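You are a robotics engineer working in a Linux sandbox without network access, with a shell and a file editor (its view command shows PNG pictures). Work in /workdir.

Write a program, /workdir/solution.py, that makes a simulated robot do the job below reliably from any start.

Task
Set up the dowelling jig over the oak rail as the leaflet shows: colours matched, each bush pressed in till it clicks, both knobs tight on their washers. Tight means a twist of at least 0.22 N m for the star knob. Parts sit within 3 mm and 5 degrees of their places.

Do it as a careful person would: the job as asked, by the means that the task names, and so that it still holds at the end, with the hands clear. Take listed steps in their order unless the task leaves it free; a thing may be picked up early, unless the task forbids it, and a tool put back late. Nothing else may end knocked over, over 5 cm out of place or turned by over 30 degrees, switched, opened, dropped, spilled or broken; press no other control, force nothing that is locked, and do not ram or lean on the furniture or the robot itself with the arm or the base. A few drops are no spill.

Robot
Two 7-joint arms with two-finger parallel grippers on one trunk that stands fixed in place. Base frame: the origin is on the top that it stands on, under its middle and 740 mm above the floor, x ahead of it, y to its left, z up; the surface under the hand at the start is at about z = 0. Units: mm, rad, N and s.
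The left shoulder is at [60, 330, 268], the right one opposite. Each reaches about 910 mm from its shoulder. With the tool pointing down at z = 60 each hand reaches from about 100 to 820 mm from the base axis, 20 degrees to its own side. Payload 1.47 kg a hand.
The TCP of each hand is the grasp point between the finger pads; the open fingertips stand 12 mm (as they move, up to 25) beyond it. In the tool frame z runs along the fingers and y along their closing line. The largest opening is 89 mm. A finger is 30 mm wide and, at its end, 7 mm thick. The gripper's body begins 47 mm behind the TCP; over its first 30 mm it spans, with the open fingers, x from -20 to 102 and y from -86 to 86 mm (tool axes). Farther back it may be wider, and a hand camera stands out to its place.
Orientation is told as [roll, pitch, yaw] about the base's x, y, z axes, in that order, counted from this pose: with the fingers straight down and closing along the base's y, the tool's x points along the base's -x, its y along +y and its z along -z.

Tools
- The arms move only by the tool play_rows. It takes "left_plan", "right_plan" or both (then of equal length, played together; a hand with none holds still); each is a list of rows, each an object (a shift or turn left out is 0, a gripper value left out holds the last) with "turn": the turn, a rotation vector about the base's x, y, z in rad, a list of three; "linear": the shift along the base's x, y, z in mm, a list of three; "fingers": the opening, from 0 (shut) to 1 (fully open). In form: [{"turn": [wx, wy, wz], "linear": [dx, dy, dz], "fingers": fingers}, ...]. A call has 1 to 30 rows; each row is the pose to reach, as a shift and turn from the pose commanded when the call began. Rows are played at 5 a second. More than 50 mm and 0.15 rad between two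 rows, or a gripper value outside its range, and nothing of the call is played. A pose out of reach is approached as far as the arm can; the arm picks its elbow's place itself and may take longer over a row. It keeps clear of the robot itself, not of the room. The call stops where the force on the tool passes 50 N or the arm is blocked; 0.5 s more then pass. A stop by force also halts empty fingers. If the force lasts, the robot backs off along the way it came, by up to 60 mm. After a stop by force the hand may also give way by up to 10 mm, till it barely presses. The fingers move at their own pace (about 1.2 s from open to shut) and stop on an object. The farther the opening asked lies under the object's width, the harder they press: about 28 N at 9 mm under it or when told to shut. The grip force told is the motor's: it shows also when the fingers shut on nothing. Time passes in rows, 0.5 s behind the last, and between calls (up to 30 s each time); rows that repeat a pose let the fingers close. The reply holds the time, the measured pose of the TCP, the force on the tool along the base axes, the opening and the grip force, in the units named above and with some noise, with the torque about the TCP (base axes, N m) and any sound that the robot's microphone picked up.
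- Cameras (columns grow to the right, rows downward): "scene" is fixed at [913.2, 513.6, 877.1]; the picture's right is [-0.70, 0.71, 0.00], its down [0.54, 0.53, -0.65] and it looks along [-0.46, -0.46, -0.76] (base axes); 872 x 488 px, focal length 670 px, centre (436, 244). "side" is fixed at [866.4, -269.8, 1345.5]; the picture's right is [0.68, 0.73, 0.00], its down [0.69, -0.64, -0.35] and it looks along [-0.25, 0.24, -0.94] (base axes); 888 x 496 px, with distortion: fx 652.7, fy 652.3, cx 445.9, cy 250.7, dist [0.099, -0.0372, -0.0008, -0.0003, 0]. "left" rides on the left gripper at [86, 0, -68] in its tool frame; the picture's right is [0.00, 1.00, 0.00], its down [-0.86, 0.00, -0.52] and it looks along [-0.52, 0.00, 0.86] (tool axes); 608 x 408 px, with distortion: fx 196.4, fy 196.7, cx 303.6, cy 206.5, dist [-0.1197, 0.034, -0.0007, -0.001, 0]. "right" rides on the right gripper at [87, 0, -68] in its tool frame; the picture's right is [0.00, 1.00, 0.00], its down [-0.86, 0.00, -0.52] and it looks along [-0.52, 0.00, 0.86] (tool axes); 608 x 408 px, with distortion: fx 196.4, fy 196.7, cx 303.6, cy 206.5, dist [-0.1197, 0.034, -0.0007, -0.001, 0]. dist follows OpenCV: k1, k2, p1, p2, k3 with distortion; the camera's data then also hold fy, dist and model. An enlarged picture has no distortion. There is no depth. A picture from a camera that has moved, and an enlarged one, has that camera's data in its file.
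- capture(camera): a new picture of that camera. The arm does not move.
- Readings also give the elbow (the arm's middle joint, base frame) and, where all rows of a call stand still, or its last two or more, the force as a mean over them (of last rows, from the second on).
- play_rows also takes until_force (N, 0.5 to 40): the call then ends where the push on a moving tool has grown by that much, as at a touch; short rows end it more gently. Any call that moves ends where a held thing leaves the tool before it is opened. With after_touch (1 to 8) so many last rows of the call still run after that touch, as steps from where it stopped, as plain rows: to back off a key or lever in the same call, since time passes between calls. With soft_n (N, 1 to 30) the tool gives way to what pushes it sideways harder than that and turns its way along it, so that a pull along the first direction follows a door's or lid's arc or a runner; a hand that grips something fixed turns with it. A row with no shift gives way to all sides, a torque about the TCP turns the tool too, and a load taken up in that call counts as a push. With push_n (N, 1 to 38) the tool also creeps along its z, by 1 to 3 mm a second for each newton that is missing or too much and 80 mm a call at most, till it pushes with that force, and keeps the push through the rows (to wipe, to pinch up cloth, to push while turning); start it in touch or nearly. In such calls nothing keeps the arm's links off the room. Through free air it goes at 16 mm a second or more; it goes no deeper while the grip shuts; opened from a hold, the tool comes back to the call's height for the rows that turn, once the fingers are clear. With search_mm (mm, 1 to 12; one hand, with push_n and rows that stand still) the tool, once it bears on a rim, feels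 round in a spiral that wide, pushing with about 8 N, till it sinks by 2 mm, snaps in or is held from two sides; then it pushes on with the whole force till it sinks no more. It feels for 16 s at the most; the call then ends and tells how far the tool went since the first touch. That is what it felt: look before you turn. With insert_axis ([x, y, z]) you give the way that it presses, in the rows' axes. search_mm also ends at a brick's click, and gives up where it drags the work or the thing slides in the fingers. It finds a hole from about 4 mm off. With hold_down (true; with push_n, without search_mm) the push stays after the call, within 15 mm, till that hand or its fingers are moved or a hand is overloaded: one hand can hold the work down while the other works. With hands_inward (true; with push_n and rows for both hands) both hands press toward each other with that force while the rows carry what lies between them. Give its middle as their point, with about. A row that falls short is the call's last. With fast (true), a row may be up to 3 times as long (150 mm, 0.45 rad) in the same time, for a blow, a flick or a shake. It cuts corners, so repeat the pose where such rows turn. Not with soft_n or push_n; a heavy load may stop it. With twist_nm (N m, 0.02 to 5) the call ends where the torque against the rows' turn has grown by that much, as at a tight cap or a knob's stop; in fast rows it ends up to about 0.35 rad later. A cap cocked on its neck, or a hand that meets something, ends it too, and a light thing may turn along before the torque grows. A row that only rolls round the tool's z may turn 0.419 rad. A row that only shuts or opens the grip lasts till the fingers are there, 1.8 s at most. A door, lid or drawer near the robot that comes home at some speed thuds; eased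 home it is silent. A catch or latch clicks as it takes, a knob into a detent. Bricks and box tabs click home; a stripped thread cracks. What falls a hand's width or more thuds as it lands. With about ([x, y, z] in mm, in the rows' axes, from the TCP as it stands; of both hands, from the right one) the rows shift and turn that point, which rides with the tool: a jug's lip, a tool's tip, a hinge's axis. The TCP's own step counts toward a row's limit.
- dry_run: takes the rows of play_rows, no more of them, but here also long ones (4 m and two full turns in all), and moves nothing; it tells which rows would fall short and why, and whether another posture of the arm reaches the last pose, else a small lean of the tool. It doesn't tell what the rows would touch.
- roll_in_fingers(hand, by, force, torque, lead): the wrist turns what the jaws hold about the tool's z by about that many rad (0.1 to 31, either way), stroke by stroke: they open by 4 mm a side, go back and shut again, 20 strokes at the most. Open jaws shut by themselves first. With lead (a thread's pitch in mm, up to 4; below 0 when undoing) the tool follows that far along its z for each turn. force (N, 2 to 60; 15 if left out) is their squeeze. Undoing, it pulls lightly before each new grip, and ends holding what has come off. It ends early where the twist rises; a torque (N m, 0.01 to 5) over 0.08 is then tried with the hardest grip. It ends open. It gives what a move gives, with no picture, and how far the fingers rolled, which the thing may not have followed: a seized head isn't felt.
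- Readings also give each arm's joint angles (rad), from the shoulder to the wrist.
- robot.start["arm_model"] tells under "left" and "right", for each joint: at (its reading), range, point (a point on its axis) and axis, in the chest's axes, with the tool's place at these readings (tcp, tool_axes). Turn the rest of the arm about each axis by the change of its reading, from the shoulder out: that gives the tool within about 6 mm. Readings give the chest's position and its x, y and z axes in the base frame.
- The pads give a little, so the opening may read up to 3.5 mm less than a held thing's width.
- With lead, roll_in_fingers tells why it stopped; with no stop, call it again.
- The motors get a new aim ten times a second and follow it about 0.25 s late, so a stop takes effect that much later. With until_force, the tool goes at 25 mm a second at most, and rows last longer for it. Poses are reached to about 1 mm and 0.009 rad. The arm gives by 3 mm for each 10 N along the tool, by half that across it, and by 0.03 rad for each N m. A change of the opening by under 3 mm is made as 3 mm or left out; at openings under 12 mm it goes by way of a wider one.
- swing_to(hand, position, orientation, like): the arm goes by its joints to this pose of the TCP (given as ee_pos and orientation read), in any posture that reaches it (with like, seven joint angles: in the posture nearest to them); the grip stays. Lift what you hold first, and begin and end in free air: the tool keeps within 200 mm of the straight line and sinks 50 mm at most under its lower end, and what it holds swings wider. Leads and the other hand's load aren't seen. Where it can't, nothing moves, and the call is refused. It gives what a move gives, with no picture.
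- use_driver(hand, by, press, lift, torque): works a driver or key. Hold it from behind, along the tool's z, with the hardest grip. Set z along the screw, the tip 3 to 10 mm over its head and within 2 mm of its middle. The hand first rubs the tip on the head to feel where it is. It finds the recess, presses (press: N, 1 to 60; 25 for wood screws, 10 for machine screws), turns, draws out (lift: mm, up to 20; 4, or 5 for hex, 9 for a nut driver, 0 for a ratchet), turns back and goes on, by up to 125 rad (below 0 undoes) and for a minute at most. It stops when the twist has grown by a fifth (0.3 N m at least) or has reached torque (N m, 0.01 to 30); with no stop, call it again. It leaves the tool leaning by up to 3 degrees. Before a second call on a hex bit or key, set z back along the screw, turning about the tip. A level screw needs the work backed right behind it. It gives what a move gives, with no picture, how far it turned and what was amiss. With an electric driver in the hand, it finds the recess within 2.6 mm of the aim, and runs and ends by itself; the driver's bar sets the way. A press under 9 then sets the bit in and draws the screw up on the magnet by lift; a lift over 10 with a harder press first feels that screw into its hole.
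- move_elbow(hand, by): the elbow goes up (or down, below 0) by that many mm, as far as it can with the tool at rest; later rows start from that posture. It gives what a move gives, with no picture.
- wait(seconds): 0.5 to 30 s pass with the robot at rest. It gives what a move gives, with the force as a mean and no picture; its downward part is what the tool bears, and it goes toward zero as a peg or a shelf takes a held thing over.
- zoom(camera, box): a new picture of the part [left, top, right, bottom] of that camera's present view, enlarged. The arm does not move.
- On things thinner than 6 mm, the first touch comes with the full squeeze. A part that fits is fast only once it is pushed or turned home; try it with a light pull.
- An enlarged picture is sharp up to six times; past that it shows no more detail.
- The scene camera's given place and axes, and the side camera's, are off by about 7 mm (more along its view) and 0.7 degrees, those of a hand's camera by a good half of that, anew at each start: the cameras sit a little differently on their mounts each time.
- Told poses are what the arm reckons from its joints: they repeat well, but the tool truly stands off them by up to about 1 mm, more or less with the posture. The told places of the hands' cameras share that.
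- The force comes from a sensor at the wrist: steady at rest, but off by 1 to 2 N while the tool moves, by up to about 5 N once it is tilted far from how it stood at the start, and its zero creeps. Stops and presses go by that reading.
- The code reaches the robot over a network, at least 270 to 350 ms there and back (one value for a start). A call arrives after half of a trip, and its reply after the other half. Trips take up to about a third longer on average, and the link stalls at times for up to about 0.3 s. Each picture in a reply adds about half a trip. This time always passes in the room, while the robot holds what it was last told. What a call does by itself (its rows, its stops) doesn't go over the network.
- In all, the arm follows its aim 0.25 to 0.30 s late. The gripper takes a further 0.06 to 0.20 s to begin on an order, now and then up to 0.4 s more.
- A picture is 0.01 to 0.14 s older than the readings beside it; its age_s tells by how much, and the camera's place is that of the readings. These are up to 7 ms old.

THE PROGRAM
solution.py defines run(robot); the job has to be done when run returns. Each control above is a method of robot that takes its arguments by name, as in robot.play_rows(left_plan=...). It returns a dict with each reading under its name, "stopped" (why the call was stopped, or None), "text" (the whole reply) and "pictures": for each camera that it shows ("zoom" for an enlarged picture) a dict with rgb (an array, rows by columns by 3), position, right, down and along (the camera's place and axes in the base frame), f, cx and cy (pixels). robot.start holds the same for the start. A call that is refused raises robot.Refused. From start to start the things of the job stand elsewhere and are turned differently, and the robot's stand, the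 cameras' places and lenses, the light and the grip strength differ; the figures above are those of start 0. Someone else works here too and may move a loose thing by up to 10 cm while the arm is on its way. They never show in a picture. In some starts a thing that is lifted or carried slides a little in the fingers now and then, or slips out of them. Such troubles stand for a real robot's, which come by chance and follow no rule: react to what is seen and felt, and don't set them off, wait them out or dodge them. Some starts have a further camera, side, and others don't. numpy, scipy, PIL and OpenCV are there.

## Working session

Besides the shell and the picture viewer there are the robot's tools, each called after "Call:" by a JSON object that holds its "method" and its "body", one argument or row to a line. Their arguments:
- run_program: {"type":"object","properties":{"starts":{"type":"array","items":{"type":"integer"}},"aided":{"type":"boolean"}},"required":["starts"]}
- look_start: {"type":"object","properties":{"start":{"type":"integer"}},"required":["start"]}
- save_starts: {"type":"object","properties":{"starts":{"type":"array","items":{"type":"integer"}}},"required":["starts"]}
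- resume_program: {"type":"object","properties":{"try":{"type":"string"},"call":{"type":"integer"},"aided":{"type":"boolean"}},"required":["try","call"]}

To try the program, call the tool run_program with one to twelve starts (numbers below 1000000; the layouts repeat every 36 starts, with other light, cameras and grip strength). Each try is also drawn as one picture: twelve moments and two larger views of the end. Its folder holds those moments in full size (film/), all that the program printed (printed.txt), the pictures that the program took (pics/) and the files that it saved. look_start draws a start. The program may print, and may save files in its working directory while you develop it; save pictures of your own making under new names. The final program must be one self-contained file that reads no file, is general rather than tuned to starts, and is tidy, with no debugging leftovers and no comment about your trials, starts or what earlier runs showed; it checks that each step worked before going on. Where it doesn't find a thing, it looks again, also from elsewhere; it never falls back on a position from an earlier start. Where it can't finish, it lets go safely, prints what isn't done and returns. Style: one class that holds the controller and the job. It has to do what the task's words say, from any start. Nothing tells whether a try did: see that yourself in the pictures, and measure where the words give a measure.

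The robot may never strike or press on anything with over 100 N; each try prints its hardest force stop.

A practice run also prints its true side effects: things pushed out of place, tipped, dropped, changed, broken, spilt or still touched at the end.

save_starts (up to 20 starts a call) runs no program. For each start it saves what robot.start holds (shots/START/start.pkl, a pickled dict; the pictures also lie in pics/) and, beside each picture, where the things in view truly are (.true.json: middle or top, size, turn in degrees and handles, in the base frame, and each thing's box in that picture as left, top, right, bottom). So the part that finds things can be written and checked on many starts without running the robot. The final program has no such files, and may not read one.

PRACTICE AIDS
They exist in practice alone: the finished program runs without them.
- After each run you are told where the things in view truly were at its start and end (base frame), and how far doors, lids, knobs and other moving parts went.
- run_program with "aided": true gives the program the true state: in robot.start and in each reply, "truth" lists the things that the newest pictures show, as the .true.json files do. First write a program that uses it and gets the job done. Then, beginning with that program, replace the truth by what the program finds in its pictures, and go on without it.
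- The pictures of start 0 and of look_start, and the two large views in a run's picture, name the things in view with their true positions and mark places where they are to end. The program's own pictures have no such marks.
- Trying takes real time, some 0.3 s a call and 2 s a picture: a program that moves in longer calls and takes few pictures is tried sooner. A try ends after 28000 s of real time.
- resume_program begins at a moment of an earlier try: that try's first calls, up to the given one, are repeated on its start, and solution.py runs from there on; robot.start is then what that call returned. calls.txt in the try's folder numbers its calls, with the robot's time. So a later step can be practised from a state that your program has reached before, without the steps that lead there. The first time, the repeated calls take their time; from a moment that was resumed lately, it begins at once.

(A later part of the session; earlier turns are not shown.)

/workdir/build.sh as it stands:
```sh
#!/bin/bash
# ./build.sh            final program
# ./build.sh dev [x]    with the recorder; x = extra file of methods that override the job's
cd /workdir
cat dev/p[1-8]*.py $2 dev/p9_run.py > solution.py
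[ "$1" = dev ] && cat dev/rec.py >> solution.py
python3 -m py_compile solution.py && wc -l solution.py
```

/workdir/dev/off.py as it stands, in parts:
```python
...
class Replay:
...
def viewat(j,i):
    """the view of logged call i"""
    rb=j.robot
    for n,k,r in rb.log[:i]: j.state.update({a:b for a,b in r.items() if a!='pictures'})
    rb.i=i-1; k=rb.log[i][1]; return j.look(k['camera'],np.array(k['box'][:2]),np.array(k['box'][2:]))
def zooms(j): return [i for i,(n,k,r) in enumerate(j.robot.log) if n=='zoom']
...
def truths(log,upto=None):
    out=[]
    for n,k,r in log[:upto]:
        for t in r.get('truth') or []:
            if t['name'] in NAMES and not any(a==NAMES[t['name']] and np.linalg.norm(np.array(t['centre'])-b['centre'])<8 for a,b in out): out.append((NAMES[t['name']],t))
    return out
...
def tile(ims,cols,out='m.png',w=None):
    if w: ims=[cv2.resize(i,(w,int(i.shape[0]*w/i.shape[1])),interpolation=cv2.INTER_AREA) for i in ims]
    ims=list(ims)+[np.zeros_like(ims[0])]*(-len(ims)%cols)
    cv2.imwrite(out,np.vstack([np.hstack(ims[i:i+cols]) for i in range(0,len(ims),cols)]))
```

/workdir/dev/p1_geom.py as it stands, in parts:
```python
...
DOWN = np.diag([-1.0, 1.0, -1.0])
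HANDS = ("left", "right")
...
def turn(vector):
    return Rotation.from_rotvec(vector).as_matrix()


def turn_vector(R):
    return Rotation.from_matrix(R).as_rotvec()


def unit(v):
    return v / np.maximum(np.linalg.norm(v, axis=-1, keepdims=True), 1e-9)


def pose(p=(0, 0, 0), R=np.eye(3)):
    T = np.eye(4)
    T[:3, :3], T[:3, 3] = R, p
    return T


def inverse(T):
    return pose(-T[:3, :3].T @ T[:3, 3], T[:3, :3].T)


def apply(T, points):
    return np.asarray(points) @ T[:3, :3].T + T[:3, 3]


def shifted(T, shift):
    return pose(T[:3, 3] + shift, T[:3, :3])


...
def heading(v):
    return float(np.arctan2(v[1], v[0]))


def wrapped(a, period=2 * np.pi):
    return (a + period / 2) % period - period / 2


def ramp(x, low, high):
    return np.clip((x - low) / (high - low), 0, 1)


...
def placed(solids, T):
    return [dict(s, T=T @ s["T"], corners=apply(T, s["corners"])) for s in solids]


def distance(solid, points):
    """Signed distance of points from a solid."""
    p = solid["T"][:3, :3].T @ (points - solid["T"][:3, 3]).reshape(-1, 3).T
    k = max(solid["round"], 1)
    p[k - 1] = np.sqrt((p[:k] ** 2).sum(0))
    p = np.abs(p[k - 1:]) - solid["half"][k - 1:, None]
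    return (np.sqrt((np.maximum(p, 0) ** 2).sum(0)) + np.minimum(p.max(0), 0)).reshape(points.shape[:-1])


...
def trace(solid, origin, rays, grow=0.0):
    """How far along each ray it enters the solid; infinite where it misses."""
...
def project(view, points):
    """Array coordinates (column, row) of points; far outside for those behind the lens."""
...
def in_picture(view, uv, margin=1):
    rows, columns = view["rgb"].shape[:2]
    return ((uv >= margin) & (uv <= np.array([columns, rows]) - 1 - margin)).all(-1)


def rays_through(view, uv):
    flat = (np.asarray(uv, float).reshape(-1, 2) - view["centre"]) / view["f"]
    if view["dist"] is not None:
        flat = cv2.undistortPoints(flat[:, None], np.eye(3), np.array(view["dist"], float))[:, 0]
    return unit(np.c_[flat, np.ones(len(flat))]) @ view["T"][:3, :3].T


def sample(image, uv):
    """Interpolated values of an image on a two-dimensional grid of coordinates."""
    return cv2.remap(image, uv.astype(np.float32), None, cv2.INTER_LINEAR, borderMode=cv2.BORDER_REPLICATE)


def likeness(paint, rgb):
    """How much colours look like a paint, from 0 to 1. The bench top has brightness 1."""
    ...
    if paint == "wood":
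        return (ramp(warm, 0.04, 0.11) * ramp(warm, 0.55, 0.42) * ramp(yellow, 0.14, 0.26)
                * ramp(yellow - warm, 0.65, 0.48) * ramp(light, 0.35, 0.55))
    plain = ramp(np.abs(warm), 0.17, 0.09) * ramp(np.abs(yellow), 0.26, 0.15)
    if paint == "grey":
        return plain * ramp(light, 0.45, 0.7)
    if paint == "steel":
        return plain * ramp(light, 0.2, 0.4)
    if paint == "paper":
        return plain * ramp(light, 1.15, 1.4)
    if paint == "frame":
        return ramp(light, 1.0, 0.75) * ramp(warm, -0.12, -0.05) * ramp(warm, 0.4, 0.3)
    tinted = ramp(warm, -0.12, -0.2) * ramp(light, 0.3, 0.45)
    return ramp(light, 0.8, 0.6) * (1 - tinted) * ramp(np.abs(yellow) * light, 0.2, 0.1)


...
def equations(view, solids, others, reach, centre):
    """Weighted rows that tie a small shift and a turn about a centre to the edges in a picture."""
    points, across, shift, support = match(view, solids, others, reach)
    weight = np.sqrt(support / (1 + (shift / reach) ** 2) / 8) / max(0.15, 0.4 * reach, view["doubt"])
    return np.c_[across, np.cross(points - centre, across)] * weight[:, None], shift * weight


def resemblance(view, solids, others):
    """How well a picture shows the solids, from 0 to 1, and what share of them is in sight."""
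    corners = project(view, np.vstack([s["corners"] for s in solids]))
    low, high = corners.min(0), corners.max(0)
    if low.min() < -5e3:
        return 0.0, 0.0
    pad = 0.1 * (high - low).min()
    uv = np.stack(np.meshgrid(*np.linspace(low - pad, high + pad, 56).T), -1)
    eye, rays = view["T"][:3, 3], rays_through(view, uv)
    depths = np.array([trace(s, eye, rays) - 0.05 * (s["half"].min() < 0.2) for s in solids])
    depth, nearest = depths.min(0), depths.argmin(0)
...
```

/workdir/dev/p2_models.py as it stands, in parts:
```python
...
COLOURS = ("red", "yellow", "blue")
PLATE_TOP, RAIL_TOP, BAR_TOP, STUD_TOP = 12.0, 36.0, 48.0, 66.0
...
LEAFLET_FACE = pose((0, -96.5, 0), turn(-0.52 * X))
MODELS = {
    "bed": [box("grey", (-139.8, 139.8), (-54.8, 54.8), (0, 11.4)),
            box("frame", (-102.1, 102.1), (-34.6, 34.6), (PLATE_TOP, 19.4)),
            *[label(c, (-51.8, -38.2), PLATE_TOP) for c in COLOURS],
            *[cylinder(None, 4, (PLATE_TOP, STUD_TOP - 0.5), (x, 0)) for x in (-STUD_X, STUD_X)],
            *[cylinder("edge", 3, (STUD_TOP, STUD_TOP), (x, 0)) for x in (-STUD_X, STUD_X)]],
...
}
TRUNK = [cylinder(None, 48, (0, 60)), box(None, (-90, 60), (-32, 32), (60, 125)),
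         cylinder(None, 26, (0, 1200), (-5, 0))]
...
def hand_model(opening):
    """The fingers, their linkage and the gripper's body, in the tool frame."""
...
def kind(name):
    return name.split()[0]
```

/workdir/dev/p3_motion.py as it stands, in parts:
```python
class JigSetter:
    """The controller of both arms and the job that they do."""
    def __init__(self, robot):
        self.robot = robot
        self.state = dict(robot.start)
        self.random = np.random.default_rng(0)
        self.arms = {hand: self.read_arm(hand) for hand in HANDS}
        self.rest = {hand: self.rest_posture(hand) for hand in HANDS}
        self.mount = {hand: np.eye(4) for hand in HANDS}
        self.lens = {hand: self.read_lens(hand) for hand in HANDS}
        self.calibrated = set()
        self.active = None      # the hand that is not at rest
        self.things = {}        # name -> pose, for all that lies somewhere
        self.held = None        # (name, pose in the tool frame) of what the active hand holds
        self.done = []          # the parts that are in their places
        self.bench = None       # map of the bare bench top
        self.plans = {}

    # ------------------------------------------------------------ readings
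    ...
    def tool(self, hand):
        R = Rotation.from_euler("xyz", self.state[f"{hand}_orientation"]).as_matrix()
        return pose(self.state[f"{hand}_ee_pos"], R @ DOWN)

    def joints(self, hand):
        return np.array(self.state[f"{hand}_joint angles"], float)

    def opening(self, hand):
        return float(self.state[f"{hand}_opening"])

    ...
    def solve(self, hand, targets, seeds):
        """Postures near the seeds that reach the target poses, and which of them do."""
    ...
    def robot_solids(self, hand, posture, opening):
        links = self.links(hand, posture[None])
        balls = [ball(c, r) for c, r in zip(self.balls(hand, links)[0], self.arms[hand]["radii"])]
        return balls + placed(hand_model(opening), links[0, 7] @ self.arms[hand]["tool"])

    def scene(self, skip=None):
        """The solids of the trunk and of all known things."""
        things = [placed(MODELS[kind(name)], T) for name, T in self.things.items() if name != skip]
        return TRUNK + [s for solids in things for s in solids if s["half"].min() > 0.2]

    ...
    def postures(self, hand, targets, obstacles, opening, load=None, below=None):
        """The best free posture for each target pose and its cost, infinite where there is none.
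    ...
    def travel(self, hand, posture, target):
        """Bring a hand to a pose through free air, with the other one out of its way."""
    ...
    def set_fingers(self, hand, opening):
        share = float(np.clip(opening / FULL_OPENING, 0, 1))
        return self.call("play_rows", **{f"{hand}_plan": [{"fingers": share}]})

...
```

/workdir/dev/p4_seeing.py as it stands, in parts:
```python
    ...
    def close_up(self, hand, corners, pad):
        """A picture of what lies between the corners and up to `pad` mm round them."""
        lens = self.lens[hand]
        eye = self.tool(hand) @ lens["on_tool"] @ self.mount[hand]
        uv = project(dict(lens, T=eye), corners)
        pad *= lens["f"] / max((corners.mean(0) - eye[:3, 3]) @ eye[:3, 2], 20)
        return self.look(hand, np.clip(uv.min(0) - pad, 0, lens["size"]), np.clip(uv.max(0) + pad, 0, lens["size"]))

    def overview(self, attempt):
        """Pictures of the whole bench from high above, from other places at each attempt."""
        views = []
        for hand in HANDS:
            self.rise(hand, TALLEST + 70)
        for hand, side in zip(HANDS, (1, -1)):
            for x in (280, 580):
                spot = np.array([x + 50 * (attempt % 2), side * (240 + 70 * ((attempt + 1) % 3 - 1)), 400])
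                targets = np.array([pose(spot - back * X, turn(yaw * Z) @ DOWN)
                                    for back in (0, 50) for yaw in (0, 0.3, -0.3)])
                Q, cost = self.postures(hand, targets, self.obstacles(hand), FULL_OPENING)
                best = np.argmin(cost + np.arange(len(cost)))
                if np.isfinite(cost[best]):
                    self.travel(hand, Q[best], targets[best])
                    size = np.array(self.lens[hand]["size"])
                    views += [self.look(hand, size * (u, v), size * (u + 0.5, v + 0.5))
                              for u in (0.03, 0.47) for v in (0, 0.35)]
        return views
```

View /workdir/m.png

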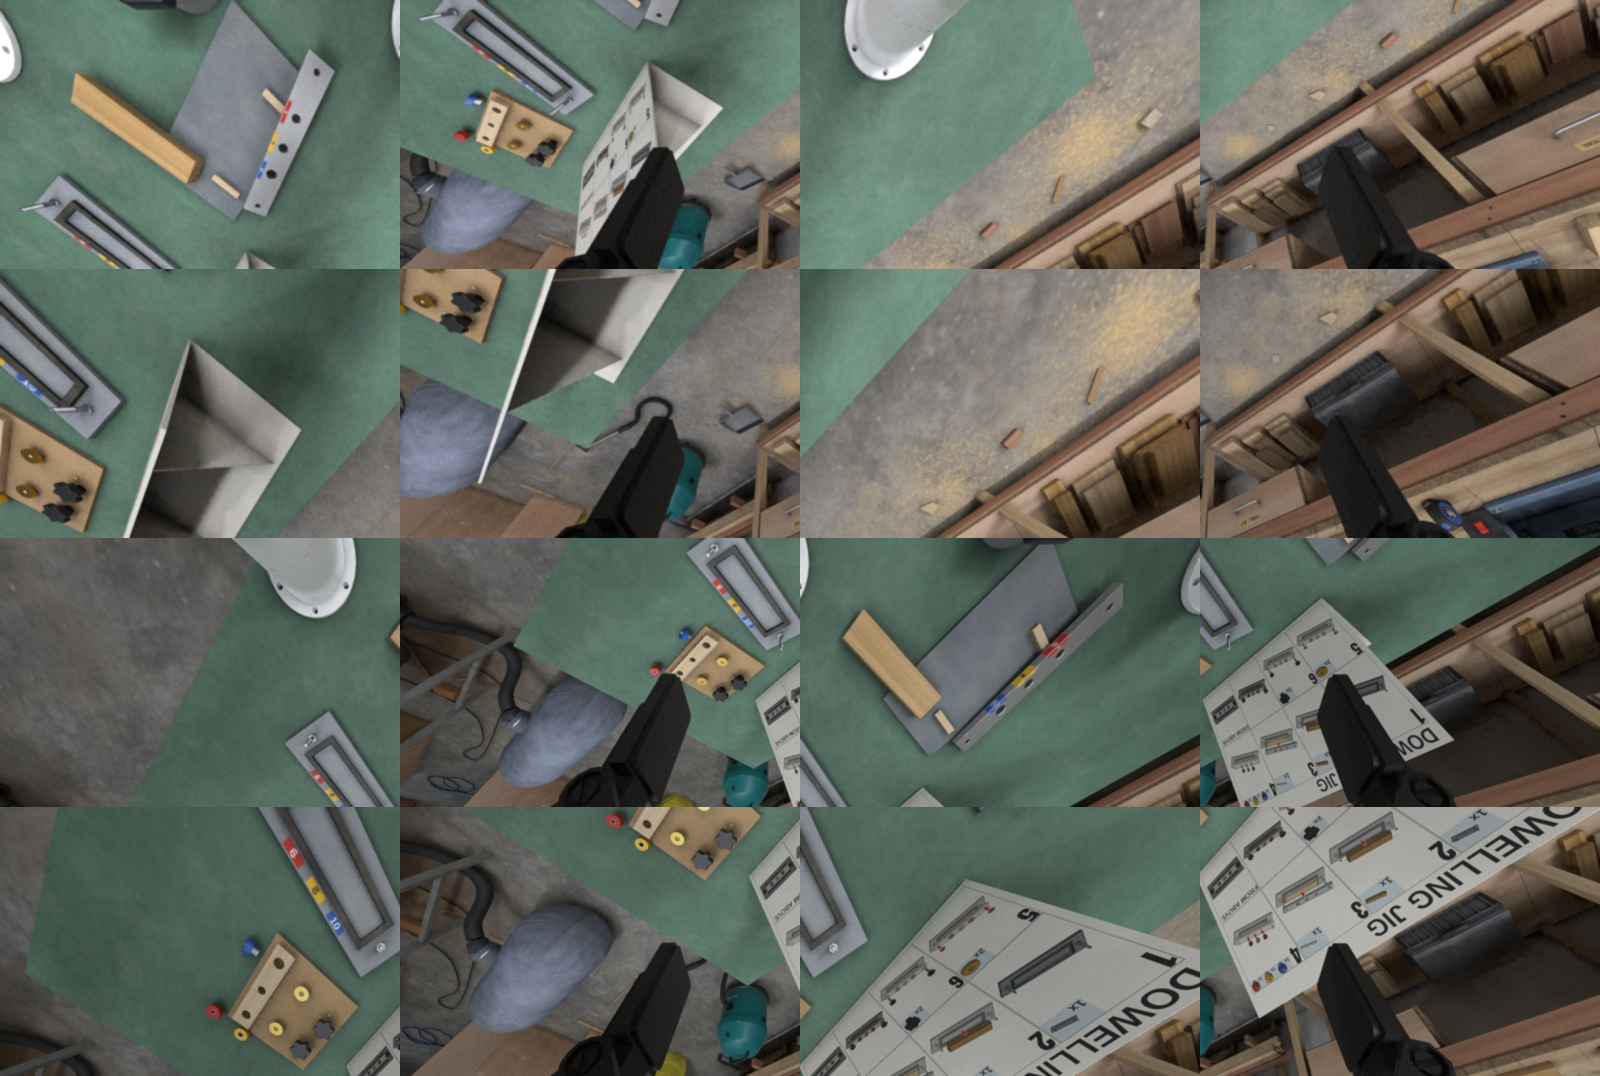

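```bash
cd /workdir; cat >> dev/p1_geom.py <<'E'


def in_line(view, solids, others):
    """Those of the other solids that may show in front of the given ones or behind them."""
    if not others:
        return []
    eye, corners = view["T"][:3, 3], np.vstack([s["corners"] for s in solids])
    sight = unit(corners.mean(0) - eye)
    cone = np.arccos((unit(corners - eye) @ sight).min()) + 0.08
    offsets = np.array([s["T"][:3, 3] for s in others]) - eye
    radii = np.linalg.norm([s["half"] for s in others], axis=1) / np.linalg.norm(offsets, axis=1)
    near = (radii > 1) | (np.arccos(unit(offsets) @ sight) < cone + np.arcsin(np.minimum(radii, 1)))
    return list(itertools.compress(others, near))


def fit(model, start, views, scene, spread, reaches, axes=np.eye(3)):
    """Move a model onto its edges in the views; returns its pose and how well they then show it.

    `spread` tells how far the start may be off: three shifts along and three turns about `axes`.
    """
    frame = np.kron(np.eye(2), axes)
    prior, T = frame @ np.diag(1 / np.square(spread)) @ frame.T, start
    others = [in_line(view, placed(model, T), scene + view["own"] + view["robot"]) for view in views]
    for reach in reaches:
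        solids, centre = placed(model, T), T[:3, 3]
        rows = [equations(view, solids, hiding, reach, centre) for view, hiding in zip(views, others)]
        J, misfit = np.vstack([r[0] for r in rows]), np.concatenate([r[1] for r in rows])
        gone = np.r_[centre - start[:3, 3], turn_vector(T[:3, :3] @ start[:3, :3].T)]
        step = np.linalg.solve(J.T @ J + prior, J.T @ misfit - prior @ gone)
        T = pose(centre + step[:3], turn(step[3:]) @ T[:3, :3])
    scores, shares = np.array([resemblance(view, placed(model, T), hiding)
                               for view, hiding in zip(views, others)]).T
    return T, float(scores @ shares / max(shares.sum(), 0.35))


# -------------------------------------------------------------- bench maps

CELL = 4.0
GRID = np.stack(np.meshgrid(np.arange(0, 1040, CELL), np.arange(-720, 720, CELL), indexing="ij"), -1)


def sight_map(view, solids):
    """For every eighth pixel, how far the camera sees before it meets one of the solids."""
    rows, columns = view["rgb"].shape[:2]
    uv = np.stack(np.meshgrid(np.arange(0, columns + 7, 8), np.arange(0, rows + 7, 8)), -1)
    rays, depth = rays_through(view, uv), np.full(uv.size // 2, 3000.0)
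    for s in solids:
        depth = np.minimum(depth, np.maximum(trace(s, view["T"][:3, 3], rays, 2.0), 0))
    return cv2.erode(depth.reshape(uv.shape[:2]).astype(np.float32), np.ones((2, 2)))


def paint_map(views, paint, height):
    """How much each cell of a level plane looks like a paint; steep and sharp views count most."""
    points = np.dstack([GRID, np.full(GRID.shape[:2], height)])
    total, weights = np.zeros(GRID.shape[:2]), np.full(GRID.shape[:2], 1e-4)
    for view in views:
        rough = in_picture(view, project(view, points[::10, ::10]), -40)
        if rough.any():
            cells = tuple(slice(max(10 * i.min() - 10, 0), 10 * i.max() + 10) for i in np.nonzero(rough))
            uv, offset = project(view, points[cells]), view["T"][:3, 3] - points[cells]
            far = np.linalg.norm(offset, axis=-1)
            weight = in_picture(view, uv) * (sample(view["sight"], uv / 8) > far - 25)
            weight = weight * (offset[..., 2] / far) ** 6 * (view["f"][0] / far) ** 2
            total[cells] += weight * likeness(paint, sample(view["rgb"], uv))
            weights[cells] += weight
    return (total / weights).astype(np.float32)


def pattern(model):
    """Rings of points just inside and outside each painted face: (paint, points, weight of each)."""
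    rings = []
    for s in model[:1] if model[0]["round"] else model:
        if s["paint"] not in (None, "edge"):
            thin = 2 if s["round"] else int(s["half"].argmin())
            wide = [i for i in range(3) if i != thin]
            half = s["half"][wide]
            inset = np.clip(0.1 * half.min(), 5, 12)
            if s["round"]:
                shape = np.array([turn(k * np.pi / 6 * Z)[:2, 0] for k in range(12)])
            else:
                shape = np.array(list(itertools.product(*[np.linspace(-1, 1, 3 + int(h ** 0.5 / 3)) for h in half])))
                shape = shape[np.abs(shape).max(1) == 1]
            for sign, size in ((1, np.maximum(half - inset, 0)), (-1, half + inset + 3)):
                points = np.tile(s["half"], (len(shape), 1))
                points[:, wide] = shape * size
                rings.append((s["paint"], apply(s["T"], points), sign * half.sum() ** 0.5 / len(shape)))
    total = sum(weight * len(points) for _, points, weight in rings[::2])
    return [(paint, points, weight / total) for paint, points, weight in rings]


def sightings(model, heights, maps, count):
    """The likeliest level poses of a model in the paint maps, as (score, pose), the best first."""
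    pad, (rows, columns) = 70, GRID.shape[:2]
    padded = functools.cache(lambda paint, level: np.pad(maps(paint, level), pad))
    best, choice = np.zeros((rows, columns), np.float32), np.zeros((rows, columns), int)
    yaws = [0] if model[0]["round"] else np.radians(np.arange(0, 360, 4))
    poses, rings = [pose(z * Z, turn(yaw * Z)) for z in heights for yaw in yaws], pattern(model)
    for number, T in enumerate(poses):
        score = np.zeros_like(best)
        for paint, points, weight in rings:
            for i, j, k in np.rint(apply(T, points) / (CELL, CELL, 12)).astype(int) + (pad, pad, 0):
                score += np.float32(weight) * padded(paint, 12 * max(k, 0))[i:i + rows, j:j + columns]
        choice[score > best] = number
        best = np.maximum(best, score)
    found = []
    for _ in range(count):
        cell = np.unravel_index(best.argmax(), best.shape)
        if best[cell] > 0.12:
            found.append((float(best[cell]), shifted(poses[choice[cell]], (*GRID[cell], 0))))
        best[np.linalg.norm(GRID - GRID[cell], axis=-1) < 24] = 0
    return found
E
cat >> dev/p4_seeing.py <<'E'

    def paint_maps(self, views, skip=None):
        """A function that gives maps of a paint on the bench, without what known things account for."""
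        leaflet = placed(MODELS["leaflet"][:1], self.things["leaflet"]) if "leaflet" in self.things else []
        for view in views:
            view["sight"] = sight_map(view, view["own"] + view["robot"] + TRUNK + leaflet)

        @functools.cache
        def maps(paint, height):
            return paint_map(views, paint, height)

        def unexplained(paint, height):
            image = maps(paint, height) * (self.bench_area if self.bench is not None and height < 60 else 1)
            for name, T in self.things.items():
                for s in placed(MODELS[kind(name)], T):
                    if name != skip and (s["paint"] == paint or s["paint"] in RIVALS.get(paint, ())):
                        cells = np.rint((s["corners"][:, :2] - GRID[0, 0]) / CELL).astype(np.int32)
                        hull = cv2.convexHull(np.ascontiguousarray(cells[:, ::-1]))
                        cv2.polylines(cv2.fillConvexPoly(image, hull, 0), [hull], True, 0, 2)
            return image

        return unexplained
E
python3 - <<'E'
p='/workdir/dev/p2_models.py'; s=open(p).read()
s=s.replace('TRUNK = [','RIVALS = {"brass": ("yellow",), "dark": ("frame",), "steel": ("grey", "frame")}\nTRUNK = [')
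open(p,'w').write(s)
E
cat > /tmp/a.py <<'E'
exec(open('/workdir/dev/off.py').read())
def rep(name,T,tr):
    c=min((t for n,t in tr if n==kind(name) or (name=='brass' and n in('washer','yellow'))),key=lambda t:np.linalg.norm(np.array(t['centre'])[:2]-T[:2,3]),default=None)
    if c is None: return '?'
    per={'rail':180,'board':360}.get(name,360)
    e=np.linalg.norm(T[:2,3]-c['centre'][:2])
    return '%.0f'%e+('' if MODELS.get(name,MODELS['washer'])[0]['round'] else '/%.0f°'%wrapped(np.degrees(heading(T[:3,0]))-c['yaw'],per))
for st in sys.argv[1:]:
    j=JigSetter(Replay('runs/007_start'+st)); V=[viewat(j,i) for i in zooms(j)]; tr=truths(j.robot.log); t0=time.time()
    maps=j.paint_maps(V); out=[]
    g=maps('green',0)>0.5; n,lab,stats,_=cv2.connectedComponentsWithStats(cv2.morphologyEx(g.astype(np.uint8),cv2.MORPH_OPEN,np.ones((5,5))))
    big=np.isin(lab,1+np.flatnonzero(stats[1:,4]>1500)); area=np.zeros(g.shape,np.uint8); cv2.fillConvexPoly(area,cv2.convexHull(cv2.findNonZero(big.astype(np.uint8))),1); j.bench=g; j.bench_area=cv2.dilate(area,np.ones((7,7)))
    for name,hs in (('leaflet',[0]),('bed',[0]),('board',[0]),('rail',[16]),('bar',[6,22]),('tray',[0])):
        f=sightings(MODELS[name],hs,maps,2)
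        if not f: out.append(name+' none'); continue
        T,sc=fit(MODELS[name],f[0][1],V,j.scene(),(10,10,1,.002,.002,.1) if name not in('rail','bar') else (10,10,6,.2,.2,.1),(6,5,4,3,2,2))
        j.things[name]=T
        out.append(f"{name} {f[0][0]:.2f}({f[-1][0]:.2f}) {rep(name,f[0][1],tr)}>{rep(name,T,tr)} s{sc:.2f}")
        if name=='leaflet': maps=j.paint_maps(V)
    print(st,' | '.join(out)); out=[]
    for name,m,c in (('red','red',2),('blue','blue',2),('brass','washer',4),('knob','knob',3)):
        f=sightings(MODELS[m],[6,18],maps,c); out.append(name+' '+' '.join(f"{s:.2f}:{rep(name,T,tr)}" for s,T in f))
    print('   ',' | '.join(out),'%.1fs'%(time.time()-t0))
E
python3 /tmp/a.py 0 1 2 4 6 7 8 14 17 18 19 23
```

```text
0 leaflet 0.81(0.55) 11/-2°>5/-0° s0.66 | bed 0.81(0.38) 1/0°>1/1° s0.62 | board 0.93(0.60) 2/0°>1/1° s0.69 | rail 0.78(0.50) 2/2°>3/0° s0.91 | bar 0.71(0.32) 9/-1°>7/-0° s0.63 | tray 0.48(0.33) ?>? s0.62
    red 0.88:4 | blue 0.83:4 | brass 0.87:3 0.84:1 0.84:2 0.18:767 | knob 0.93:4 0.92:1 0.66:743 3.9s
1 leaflet 0.74(0.49) 4/-0°>6/-0° s0.62 | bed 0.86(0.38) 2/0°>0/0° s0.59 | board 0.97(0.60) 4/89°>6/90° s0.60 | rail 1.00(0.62) 3/1°>3/0° s0.92 | bar 0.64(0.37) 4/0°>3/-0° s0.70 | tray 0.69(0.45) 7/-2°>4/0° s0.71
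    red 0.63:8 | blue 0.82:16 0.14:17 | brass 0.91:18 0.85:3 0.42:3 0.33:8 | knob 0.86:321 0.75:232 0.69:279 3.8s
2 leaflet 0.80(0.56) 3/1°>4/0° s0.61 | bed 0.90(0.38) 11/-1°>10/-0° s0.70 | board 0.90(0.58) 2/0°>11/-0° s0.76 | rail 0.83(0.65) 16/0°>8/-0° s0.87 | bar 0.37(0.32) 341/20°>343/20° s0.41 | tray 0.60(0.35) ?>? s0.75
    red 1.00:10 0.23:745 | blue 0.79:6 0.37:492 | brass 1.00:10 1.00:9 0.94:11 0.25:825 | knob 0.77:11 0.73:747 0.71:14 3.8s
4 leaflet 0.84(0.51) 4/2°>3/2° s0.48 | bed 0.80(0.36) 8/-1°>6/0° s0.62 | board 0.91(0.53) 7/-2°>7/-0° s0.59 | rail 1.00(0.63) 4/2°>6/0° s0.91 | bar 0.66(0.38) 6/-2°>5/-0° s0.65 | tray 0.67(0.48) 7/-2°>5/0° s0.64
    red 0.98:16 0.27:1025 | blue 0.90:9 0.15:540 | brass 0.97:12 0.97:11 0.88:9 0.17:23 | knob 0.94:6 0.76:13 0.69:327 3.9s
6 leaflet 0.37(0.37) 98/-0°>92/-0° s0.17 | bed 0.88(0.38) 10/0°>9/0° s0.57 | board 0.91(0.56) 7/3°>10/0° s0.60 | rail 0.95(0.64) 8/-2°>7/-0° s0.89 | bar 0.60(0.32) 8/4°>5/1° s0.66 | tray 0.45(0.40) 2/1°>6/2° s0.42
    red 1.00:14 0.17:16 | blue 0.67:7 0.17:583 | brass 0.95:11 0.92:12 0.57:9 0.34:25 | knob 0.73:325 0.72:144 0.68:146 3.9s
7 leaflet 0.77(0.49) 10/-0°>2/-0° s0.66 | bed 0.73(0.37) 3/1°>3/-0° s0.65 | board 0.82(0.57) 4/-2°>2/0° s0.58 | rail 0.81(0.50) 12/-4°>2/-1° s0.89 | bar 0.37(0.35) 383/-5°>382/-5° s0.35 | tray 0.48(0.30) ?>? s0.57
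    red 0.75:7 0.30:630 | blue 0.93:0 0.39:475 | brass 1.00:3 1.00:1 0.90:4 0.37:544 | knob 0.95:1 0.87:2 0.76:344 3.9s
8 leaflet 0.71(0.48) 6/2°>6/1° s0.57 | bed 0.82(0.34) 5/1°>5/0° s0.49 | board 0.89(0.56) 13/1°>9/0° s0.54 | rail 0.93(0.62) 1/0°>6/0° s0.84 | bar 0.49(0.40) 5/0°>6/1° s0.59 | tray 0.44(0.34) 3/0°>6/1° s0.65
    red 0.98:7 0.23:29 | blue 0.73:5 0.16:25 | brass 0.96:5 0.96:5 0.67:13 | knob 0.92:21 0.78:211 0.69:122 4.0s
14 leaflet 0.89(0.67) 11/-1°>2/-0° s0.74 | bed 0.90(0.42) 5/1°>4/1° s0.63 | board 0.93(0.53) 2/-178°>2/-180° s0.60 | rail 0.99(0.62) 3/1°>3/0° s0.92 | bar 0.54(0.35) 2/1°>5/-0° s0.74 | tray 0.51(0.41) 8/1°>4/1° s0.77
    red 0.96:1 0.25:857 | blue 0.69:4 0.16:22 | brass 1.00:3 0.99:1 0.74:1 | knob 0.94:2 0.74:2 0.69:364 3.9s
17 leaflet 0.74(0.47) 14/1°>6/-0° s0.76 | bed 0.89(0.38) 9/-1°>7/0° s0.72 | board 0.96(0.59) 7/1°>10/-0° s0.85 | rail 0.94(0.58) 2/5°>6/-0° s0.98 | bar 0.83(0.36) 6/1°>6/-0° s0.78 | tray 0.68(0.41) 7/1°>6/0° s0.78
    red 0.98:10 0.14:18 | blue 0.91:7 0.13:33 | brass 0.96:8 0.95:8 0.87:16 0.21:9 | knob 0.86:8 0.71:409 0.71:232 3.9s
18 leaflet 0.80(0.61) 9/1°>5/-0° s0.51 | bed 0.91(0.38) 3/1°>4/-0° s0.67 | board 0.89(0.53) 6/-6°>5/-0° s0.78 | rail 0.88(0.63) 8/-2°>8/-0° s0.90 | bar 0.52(0.38) 11/-2°>8/-0° s0.68 | tray 0.61(0.40) 4/178°>8/179° s0.66
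    red 1.00:7 0.13:779 | blue 0.81:5 | brass 0.99:3 0.98:3 0.73:9 0.27:798 | knob 0.96:4 0.80:5 0.49:547 3.8s
19 leaflet 0.82(0.52) 7/-1°>3/0° s0.64 | bed 0.93(0.43) 6/-1°>5/-0° s0.71 | board 0.95(0.55) 8/89°>4/89° s0.54 | rail 0.85(0.60) 4/1°>6/-0° s0.86 | bar 0.61(0.38) 8/1°>8/-0° s0.54 | tray 0.38(0.37) 497/-87°>495/-91° s0.26
    red 0.98:4 | blue 0.91:5 | brass 0.99:5 0.96:5 0.92:4 0.39:68 | knob 0.85:18 0.74:8 0.71:674 3.9s
23 leaflet 0.67(0.44) 1/1°>4/-1° s0.55 | bed 0.85(0.35) 9/-1°>10/0° s0.54 | board 0.90(0.53) 8/-3°>10/-0° s0.60 | rail 0.90(0.58) 2/2°>3/1° s0.71 | bar 0.52(0.38) 9/1°>7/0° s0.58 | tray 0.47(0.40) 4/1°>5/0° s0.50
    red 0.98:11 0.13:24 | blue 0.70:8 0.20:431 | brass 0.97:10 0.96:9 0.67:10 0.14:487 | knob 0.77:206 0.74:14 0.64:456 3.9s
```

```bash
cd /workdir; cat > /tmp/b.py <<'E'
exec(open('/workdir/dev/off.py').read())
def pol(rgb):
    r,g,b=np.log(rgb.T+.04); return np.array([rgb.max(1),r-g,(r+g)/2-b])
for st in '0 1 2 4 6 7 8 14 17 18 19 23'.split():
    j=JigSetter(Replay('runs/007_start'+st)); V=[viewat(j,i) for i in zooms(j)]; tr=truths(j.robot.log)
    L=[t for n,t in tr if n=='leaflet'][0]; TL=pose(np.array(L['centre'])*(1,1,0),turn(np.radians(L['yaw'])*Z))
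    out=[]
    P=apply(TL@LEAFLET_FACE,np.array([(x,0,z) for x in np.linspace(-190,190,25) for z in np.linspace(20,280,20)]))
    n=(TL@LEAFLET_FACE)[:3,1]
    for k in range(4):
        c=[]
        for v in V[4*k:4*k+4]:
            uv=project(v,P); ok=in_picture(v,uv)
            if (v['T'][:3,3]-P[0])@n<-30 and ok.any(): c.append(sample(v['rgb'],uv[ok][None])[0])
        if c: out.append(str(np.median(pol(np.vstack(c)),1)))
    kn=[]
    for n_,t in tr:
        if n_=='knob':
            P=np.array(t['centre'])+[(x,y,8) for x in (-4,0,4) for y in (-4,0,4)]
            for v in V:
                uv=project(v,P)
                if in_picture(v,uv).all() and unit(v['T'][:3,3]-P[0])[2]>.8: kn.append('%.2f'%np.median(pol(sample(v['rgb'],uv[None])[0])[0]))
    print(st,'leaf',*out,'knob',*kn)
E
python3 /tmp/b.py
```

```text
0 leaf [ 1.39 -0.01  0.01] [ 1.45 -0.01  0.01] [ 1.5  -0.01  0.02] [ 1.44 -0.01  0.02] knob 0.49 0.56 0.47 0.54
1 leaf [0.98 0.01 0.02] [1.73 0.   0.01] [ 1.39 -0.01  0.02] [ 1.33 -0.01  0.02] knob 0.67 0.69 0.68 0.70
2 leaf [ 1.55 -0.    0.02] [ 1.28 -0.    0.02] [ 1.54 -0.    0.02] [ 1.5  -0.    0.02] knob 0.41 0.65 0.40 0.65
4 leaf [1.72 0.   0.03] [1.71 0.01 0.03] [1.54 0.01 0.03] [1.5  0.01 0.03] knob 0.35 0.32 0.30 0.56 0.52 0.62
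6 leaf [1.37 0.01 0.02] [ 1.15 -0.01  0.02] [ 1.19 -0.    0.03] knob 0.64 0.72 0.63 0.71
7 leaf [ 1.66 -0.01  0.02] [ 1.35 -0.01  0.03] [ 1.36 -0.02  0.03] [ 1.38 -0.02  0.03] knob 0.50 0.60 0.44 0.52
8 leaf [ 0.91 -0.01  0.02] [ 1.41 -0.01  0.02] [ 1.29 -0.01  0.02] [ 1.47 -0.    0.03] knob 0.72
14 leaf [1.63 0.   0.02] [1.57 0.01 0.03] [ 1.54 -0.01  0.02] [ 1.54 -0.    0.02] knob 0.53 0.50 0.53 0.49 0.60 0.60 0.76
17 leaf [1.47 0.   0.02] [ 1.69 -0.    0.02] [ 1.48 -0.    0.02] [ 1.44 -0.    0.02] knob 0.70 0.73
18 leaf [ 1.57 -0.01  0.02] [ 1.6  -0.01  0.02] [ 1.55 -0.    0.01] [1.67 0.   0.01] knob 0.66 0.56 0.54 0.60 0.59 0.49
19 leaf [1.57 0.   0.02] [ 1.61 -0.    0.02] [ 1.61 -0.    0.03] [ 1.62 -0.    0.03] knob 0.68 0.64 0.69 0.69
23 leaf [ 1.47 -0.    0.01] [ 1.65 -0.01  0.01] [ 1.45 -0.    0.01] [ 1.39 -0.    0.01] knob 0.65 0.66 0.71 0.76
```

```bash
cd /workdir; python3 - <<'E'
p='/workdir/dev/p1_geom.py'; s=open(p).read()
s=s.replace('''    if paint == "paper":
        return plain * ramp(light, 1.15, 1.4)
''','''    if paint == "paper":
        return ramp(np.abs(warm), 0.09, 0.04) * ramp(np.abs(yellow - 0.03), 0.13, 0.06) * ramp(light, 0.8, 1.15)
''')
s=s.replace("return ramp(light, 0.8, 0.6) * (1 - tinted) * ramp(np.abs(yellow) * light, 0.2, 0.1)","return ramp(light, 1.05, 0.75) * (1 - tinted) * ramp(np.abs(yellow) * light, 0.2, 0.1)")
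s=s.replace("weight = weight * (offset[..., 2] / far) ** 6 * (view[\"f\"][0] / far) ** 2","weight = weight * ((offset[..., 2] / far) ** 6 * (view[\"f\"][0] / far) ** 2 if height < 40 else 1)")
s=s.replace("def sightings(model, heights, maps, count):","def sightings(model, heights, maps, area, count):")
s=s.replace("choice[score > best] = number\n        best = np.maximum(best, score)","choice[score > best] = number\n        best = np.maximum(best, score * area)")
s+='''

def blob_centre(views, solid, guess):
    """The point near a guess at which the views agree on a patch of a round solid's paint and size."""
    steps = np.arange(-21, 22, 1.5)
    points = np.array(list(itertools.product(steps + guess[0], steps + guess[1], np.arange(3, 40, 1.5))))
    score = -(np.linalg.norm((points - guess) * (1, 1, 0.5), axis=1) / 70) ** 2
    for view in views:
        image = cv2.resize(likeness(solid["paint"], view["rgb"][::2, ::2]), None, fx=0.5, fy=0.5)
        radius = solid["half"][0] * view["f"][0] / np.linalg.norm(guess - view["T"][:3, 3]) / 4
        image = cv2.GaussianBlur(image, (0, 0), 0.6 * radius) - 0.7 * cv2.GaussianBlur(image, (0, 0), 1.3 * radius)
        score += sample(image, project(view, points)[None] / 4)[0]
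    return points[score.argmax()]


def fit_round(model, guess, views, scene):
    """The pose and score of a round part near a guess, whichever way it stands or lies."""
    centre, spread = blob_centre(views, model[0], guess), (6, 6, 6, 0.4, 0.4, 0.4)
    turns = [turn(yaw * Z) @ turn(tilt * Y) for tilt in (0, np.pi) for yaw in (0, np.pi / 6)]
    turns += [turn(k * np.pi / 4 * Z) @ turn(1.4 * Y) for k in range(8)]
    fits = [fit(model, pose(centre, R), views, scene, spread, (4, 3, 2, 1.2)) for R in turns]
    fits = [fit(model, T @ pose(R=turn(spin * Z)), views, scene, spread, (2.5, 1.6, 1, 0.7, 0.5, 0.4))
            for T, _ in sorted(fits, key=lambda f: -f[1])[:3]
            for spin in ((0, np.pi / 6) if len(model) > 6 else (0,))]
    return max(((T, score * ramp(lowest(model, T), -9, -3)) for T, score in fits), key=lambda f: f[1])
'''
s=s.replace('''def distance(solid, points):''','''def corners_of(solids, T=np.eye(4)):
    return apply(T, np.vstack([s["corners"] for s in solids]))


def lowest(solids, T):
    return float(corners_of(solids, T)[:, 2].min())


def distance(solid, points):''')
s=s.replace('project(view, np.vstack([s["corners"] for s in solids]))','project(view, corners_of(solids))').replace('view["T"][:3, 3], np.vstack([s["corners"] for s in solids])','view["T"][:3, 3], corners_of(solids)')
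open(p,'w').write(s)

p='/workdir/dev/p4_seeing.py'; s=open(p).read()
s=s[:s.index("\n    def paint_maps")]
s+='''
    def vantages(self, point, far, count, hands=HANDS):
        """Take a hand's camera to places from which it sees a point from different sides; yields the hand."""
        tours = []
        for hand in hands:
            eye = self.lens[hand]["on_tool"] @ self.mount[hand]
            choices = list(itertools.product(np.arange(12) * np.pi / 6, (-0.4, -0.1, 0.2, 0.8), (1, 1.45)))
            turns = [turn(yaw * Z) @ turn(tilt * Y) @ DOWN for yaw, tilt, _ in choices]
            ranges = far * np.array(choices)[:, 2]
            targets = np.array([pose(point - R @ apply(eye, d * unit(Z - 0.12 * Y)), R) for R, d in zip(turns, ranges)])
            obstacles = self.obstacles(hand)
            cost = self.postures(hand, targets, obstacles, self.opening(hand))[1] + 2.5 * ranges / far
            sights = unit((targets @ eye)[:, :3, 3] - point)
            cost += 3 * ramp(np.arccos(sights[:, 2]), 0.55, 1.1) + 9 * (targets[:, 2, 3] < 105)
            for s in obstacles + self.robot_solids(hand, self.joints(hand), 0)[:5]:
                if s["corners"][:, 2].max() > 90:
                    cost[trace(s, point, sights, 12) < ranges] += 6
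            chosen, total = [], 0.0 if hand == self.active else 1.5
            for _ in range(count):
                best = cost.argmin()
                chosen, total = chosen + [targets[best]], total + cost[best]
                cost += 5 * ramp(np.arccos(np.clip(sights @ sights[best], -1, 1)), 0.75, 0.1)
            tours.append((total, hand, chosen))
        total, hand, chosen = min(tours, key=lambda tour: tour[0])
        if not np.isfinite(total):
            raise RuntimeError("no camera can get a close look")
        for target in chosen:
            Q, cost = self.postures(hand, target[None], self.obstacles(hand), self.opening(hand))
            if np.isfinite(cost[0]):
                self.travel(hand, Q[0], target)
                yield hand

    def calibrate(self, hand):
        """Find how the camera really sits on the hand, from its views of the fingers and of the bed."""
        bed, shots = self.things["bed"], []
        self.set_fingers(hand, 40)
        for _ in self.vantages(apply(bed, PLATE_TOP * Z), 290, 3, [hand]):
            fingers = placed(hand_model(self.opening(hand)), self.tool(hand))
            shots.append((self.close_up(hand, corners_of([s for s in fingers if s["paint"]]), 8), fingers))
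            shots.append((self.close_up(hand, corners_of(MODELS["bed"], bed), 20), None))
        prior, gone = np.diag(1 / np.square([12, 12, 1, 0.002, 0.002, 0.05] + [4] * 3 + [0.008] * 3)), np.zeros(12)
        for reach in (7, 6, 5, 4, 3, 2.2, 1.5, 1, 0.7, 0.5, 0.4, 0.4):
            normal, pull = prior.copy(), -prior @ gone
            for view, fingers in shots:
                view.update(T=view["told"] @ self.mount[hand], doubt=0.1 if fingers else 0.5)
                R, eye, solids = view["T"][:3, :3], view["T"][:3, 3], fingers or placed(MODELS["bed"], bed)
                others = [] if fingers else in_line(view, solids, view["own"] + view["robot"] + self.scene("bed"))
                J, misfit = equations(view, solids, others, reach * (0.7 if fingers else 1), eye)
                of_bed = np.c_[J[:, :3], J[:, 3:] + np.cross(eye - bed[:3, 3], J[:, :3])] * (fingers is None)
                J = np.c_[of_bed, -J[:, :3] @ R, -J[:, 3:] @ R]
                normal, pull = normal + J.T @ J, pull + J.T @ misfit
            step = np.linalg.solve(normal, pull)
            bed, gone = pose(bed[:3, 3] + step[:3], turn(step[3:6]) @ bed[:3, :3]), gone + step
            self.mount[hand] = self.mount[hand] @ pose(step[6:9], turn(step[9:]))
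        self.calibrated.add(hand)
        self.move_bed(bed)

    def move_bed(self, T):
        """Take a new pose of the bed, and with it of all that is on it."""
        for name in self.done:
            self.things[name] = T @ inverse(self.things["bed"]) @ self.things[name]
        self.things["bed"] = T

    # ------------------------------------------------------------- finding

    def paint_maps(self, views):
        """A function that gives the bench's map of a paint, less what the known things account for."""
        leaflet = placed(MODELS["leaflet"][:1], self.things["leaflet"]) if "leaflet" in self.things else []
        for view in views:
            view["T"] = view["told"] @ self.mount[view["hand"]]
            view["sight"] = sight_map(view, view["own"] + view["robot"] + TRUNK + leaflet)

        def maps(paint, height):
            image = paint_map(views, paint, height)
            for name, T in self.things.items():
                for s in placed(MODELS[kind(name)], T):
                    if s["paint"] == paint or s["paint"] in RIVALS.get(paint, ()):
                        cells = np.rint((s["corners"][:, :2] - GRID[0, 0]) / CELL).astype(np.int32)
                        hull = cv2.convexHull(np.ascontiguousarray(cells[:, ::-1]))
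                        cv2.polylines(cv2.fillConvexPoly(image, hull, 0), [hull], True, 0, 2)
            return image

        return maps

    def map_bench(self, views):
        """Where the bench top is bare, and how far it extends."""
        self.bare = (self.paint_maps(views)("green", 0) > 0.5).astype(np.uint8)
        _, labels, stats, _ = cv2.connectedComponentsWithStats(
            cv2.morphologyEx(self.bare, cv2.MORPH_OPEN, np.ones((5, 5))))
        top = np.isin(labels, 1 + np.flatnonzero(stats[1:, cv2.CC_STAT_AREA] > 1500)).astype(np.uint8)
        if not top.any():
            raise RuntimeError("the bench top isn't seen")
        self.bench = cv2.fillConvexPoly(top, cv2.convexHull(cv2.findNonZero(top)), 1)

    def find_large(self, name, views):
        """Find one of the large things in the overview; tells whether it is there."""
        model, loose = MODELS[name], name in ("rail", "bar")
        self.things.pop(name, None)
        heights = {"rail": [16], "bar": [6, 22]}.get(name, [0])
        starts = [T for _, T in sightings(model, heights, self.paint_maps(views), self.bench, 3)]
        if name == "board":
            starts = [T @ pose(R=turn(k * np.pi / 2 * Z)) for T in starts[:1] for k in range(4)]
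        spread = (12, 12, 6, 0.2, 0.2, 0.1) if loose else (12, 12, 0.5, 0.001, 0.001, 0.1)
        fits = [fit(model, T, views, self.scene(), spread, (6, 5, 4, 3, 2, 1.5, 1)) for T in starts]
        T, score = max(fits, key=lambda f: f[1], default=(None, 0))
        if score > 0.35:
            self.things[name] = T
        return score > 0.35

    def find_small(self, names, views):
        """Find round parts: spot them in the overview, then tell from close by which is which and how it lies."""
        kinds, spots, found = [kind(name) for name in names], [], []
        maps = self.paint_maps(views)
        for rivals in (["red"], ["blue"], ["yellow", "washer"], ["knob"]):
            wanted = sum(k in rivals for k in kinds)
            seen = sightings(MODELS[rivals[-1]], (4, 16, 28), maps, self.bench, wanted + 1 if wanted else 0)
            spots += [(rivals, T[:3, 3]) for i, (score, T) in enumerate(seen) if i < wanted or score > 0.3]
        while spots:
            near = [np.linalg.norm(p - spots[0][1]) < 150 for _, p in spots]
            group, spots = [s for s, n in zip(spots, near) if n], [s for s, n in zip(spots, near) if not n]
            shots = [[self.close_up(hand, p[None], 38) for _, p in group]
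                     for hand in self.vantages(np.mean([p for _, p in group], 0), 270, 2)]
            for (rivals, p), pair in zip(group, zip(*shots)):
                fits = [(*fit_round(MODELS[k], p, pair, self.scene()), k) for k in rivals]
                found.append(max(fits, key=lambda f: f[1]))
        for T, score, k in sorted(found, key=lambda f: -f[1]):
            free = [name for name in names if kind(name) == k and name not in self.things]
            taken = [self.things[name][:3, 3] for name in self.things if MODELS[kind(name)][0]["round"]]
            if free and score > 0.45 and all(np.linalg.norm(p - T[:3, 3]) > 9 for p in taken):
                self.things[free[0]] = T

    def survey(self):
        """Find everything anew, but for the parts that are in their places."""
        self.surveys += 1
        views = self.overview(self.surveys - 1)
        on_bed = {name: inverse(self.things["bed"]) @ self.things[name] for name in self.done}
        before, self.things = self.things, {}
        self.map_bench(views)
        if not (self.find_large("leaflet", views) and self.find_large("bed", views)):
            self.things = before
            raise RuntimeError("the bed or the leaflet isn't found")
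        self.things.update({name: self.things["bed"] @ T for name, T in on_bed.items()})
        for hand in sorted(set(HANDS) - self.calibrated, key=lambda hand: hand != self.active):
            self.calibrate(hand)
        for view in views:
            view["doubt"] = 0.8
        for name in ("leaflet", "board", "rail", "bar", "tray"):
            if name not in self.done and not self.find_large(name, views) and name == "leaflet":
                raise RuntimeError("the leaflet isn't found")
        self.find_small([name for name in PARTS[2:] if name not in self.done], views)
'''
s=s.replace("for x in (280, 580):\n                spot = np.array([x + 50 * (attempt % 2), side * (240 + 70 * ((attempt + 1) % 3 - 1)), 400])",
 "for x, y in ((280, 240), (580, 340), (680, 90)):\n                spot = np.array([x + 50 * (attempt % 2), side * (y + 70 * ((attempt + 1) % 3 - 1)), 400])")
open(p,'w').write(s)
p='/workdir/dev/p2_models.py'; s=open(p).read()
s=s.replace('RIVALS =','PARTS = ("rail", "bar", *COLOURS, "washer 1", "washer 2", "knob 1", "knob 2")\nRIVALS =')
open(p,'w').write(s)
p='/workdir/dev/p3_motion.py'; s=open(p).read()
s=s.replace("        self.bench = None       # map of the bare bench top\n        self.plans = {}\n","        self.bench = None       # map of the bench top\n        self.bare = None        # map of where nothing lies on it\n        self.surveys = 0\n")
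open(p,'w').write(s)
E
cat > dev/x_survey.py <<'E'

    def run(self):
        self.survey()
        _pickle.dump((self.things, self.mount), open("found.pkl", "wb"))
E
./build.sh dev dev/x_survey.py
cat > /tmp/a.py <<'E'
exec(open('/workdir/dev/off.py').read())
def rep(name,T,tr):
    c=min((t for n,t in tr if n==kind(name)),key=lambda t:np.linalg.norm(np.array(t['centre'])[:2]-T[:2,3]),default=None)
    if c is None: return '?'
    per={'rail':180,'board':360}.get(name,360)
    e=np.linalg.norm(T[:2,3]-c['centre'][:2])
    return '%.0f'%e+('' if MODELS.get(name,MODELS['washer'])[0]['round'] else '/%.0f°'%wrapped(np.degrees(heading(T[:3,0]))-c['yaw'],per))
for st in sys.argv[1:]:
    j=JigSetter(Replay('runs/007_start'+st)); V=[viewat(j,i) for i in zooms(j)]; tr=truths(j.robot.log); t0=time.time()
    j.map_bench(V); out=[]
    for name in ('leaflet','bed','board','rail','bar','tray'):
        out.append(name+' '+(rep(name,j.things[name],tr) if j.find_large(name,V) else 'none'))
    maps=j.paint_maps(V)
    f=sightings(MODELS['knob'],[4,16,28],maps,j.bench,3); out.append(' '.join(f"{s:.2f}:{rep('knob',T,tr)}" for s,T in f))
    print(st,' | '.join(out),'%.1fs'%(time.time()-t0))
E
python3 /tmp/a.py 0 1 2 4 6 7 8 14 17 18 19 23
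```

```text
1124 solution.py
0 leaflet 29/-1° | bed 1/1° | board 1/1° | rail 3/0° | bar 7/-0° | tray ? | 0.93:4 0.92:1 0.58:250 7.2s
1 leaflet 6/-0° | bed 0/0° | board 3/-0° | rail 3/0° | bar 3/-0° | tray 4/0° | 0.97:4 0.95:2 0.67:294 6.7s
2 leaflet 4/1° | bed 10/-0° | board 10/-0° | rail 8/-0° | bar 7/-0° | tray ? | 0.92:11 0.87:9 0.62:654 6.2s
4 leaflet 3/2° | bed 6/1° | board 8/-0° | rail 6/0° | bar 5/-0° | tray 5/0° | 0.94:6 0.92:9 0.56:331 6.3s
6 leaflet 5/0° | bed 9/0° | board 10/0° | rail 7/-0° | bar 5/1° | tray 413/-175° | 0.94:10 0.91:9 0.68:454 6.4s
7 leaflet 1/-0° | bed 4/-0° | board 4/-0° | rail 2/-1° | bar 1/0° | tray ? | 0.94:1 0.87:2 0.63:376 6.3s
8 leaflet 6/1° | bed 5/-0° | board 9/0° | rail 7/0° | bar 6/1° | tray 6/1° | 0.95:4 0.91:30 0.69:5 6.1s
14 leaflet 0/-0° | bed 3/0° | board 2/-0° | rail 3/0° | bar 4/-0° | tray 4/0° | 0.98:2 0.94:2 0.58:356 6.1s
17 leaflet 6/-0° | bed 8/1° | board 10/-0° | rail 6/-0° | bar 6/-0° | tray 6/0° | 0.97:8 0.89:13 0.71:16 6.1s
18 leaflet 11/-0° | bed 4/-0° | board 5/-0° | rail 8/-0° | bar 298/-175° | tray 8/179° | 0.99:4 0.97:9 0.64:487 5.9s
19 leaflet 4/0° | bed 5/-0° | board 4/-0° | rail 6/-1° | bar 8/-0° | tray 329/-2° | 0.97:4 0.97:13 0.83:683 6.1s
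23 leaflet 5/-0° | bed 10/0° | board 10/0° | rail 3/1° | bar 328/178° | tray 293/176° | 0.97:7 0.94:7 0.71:202 6.2s
```

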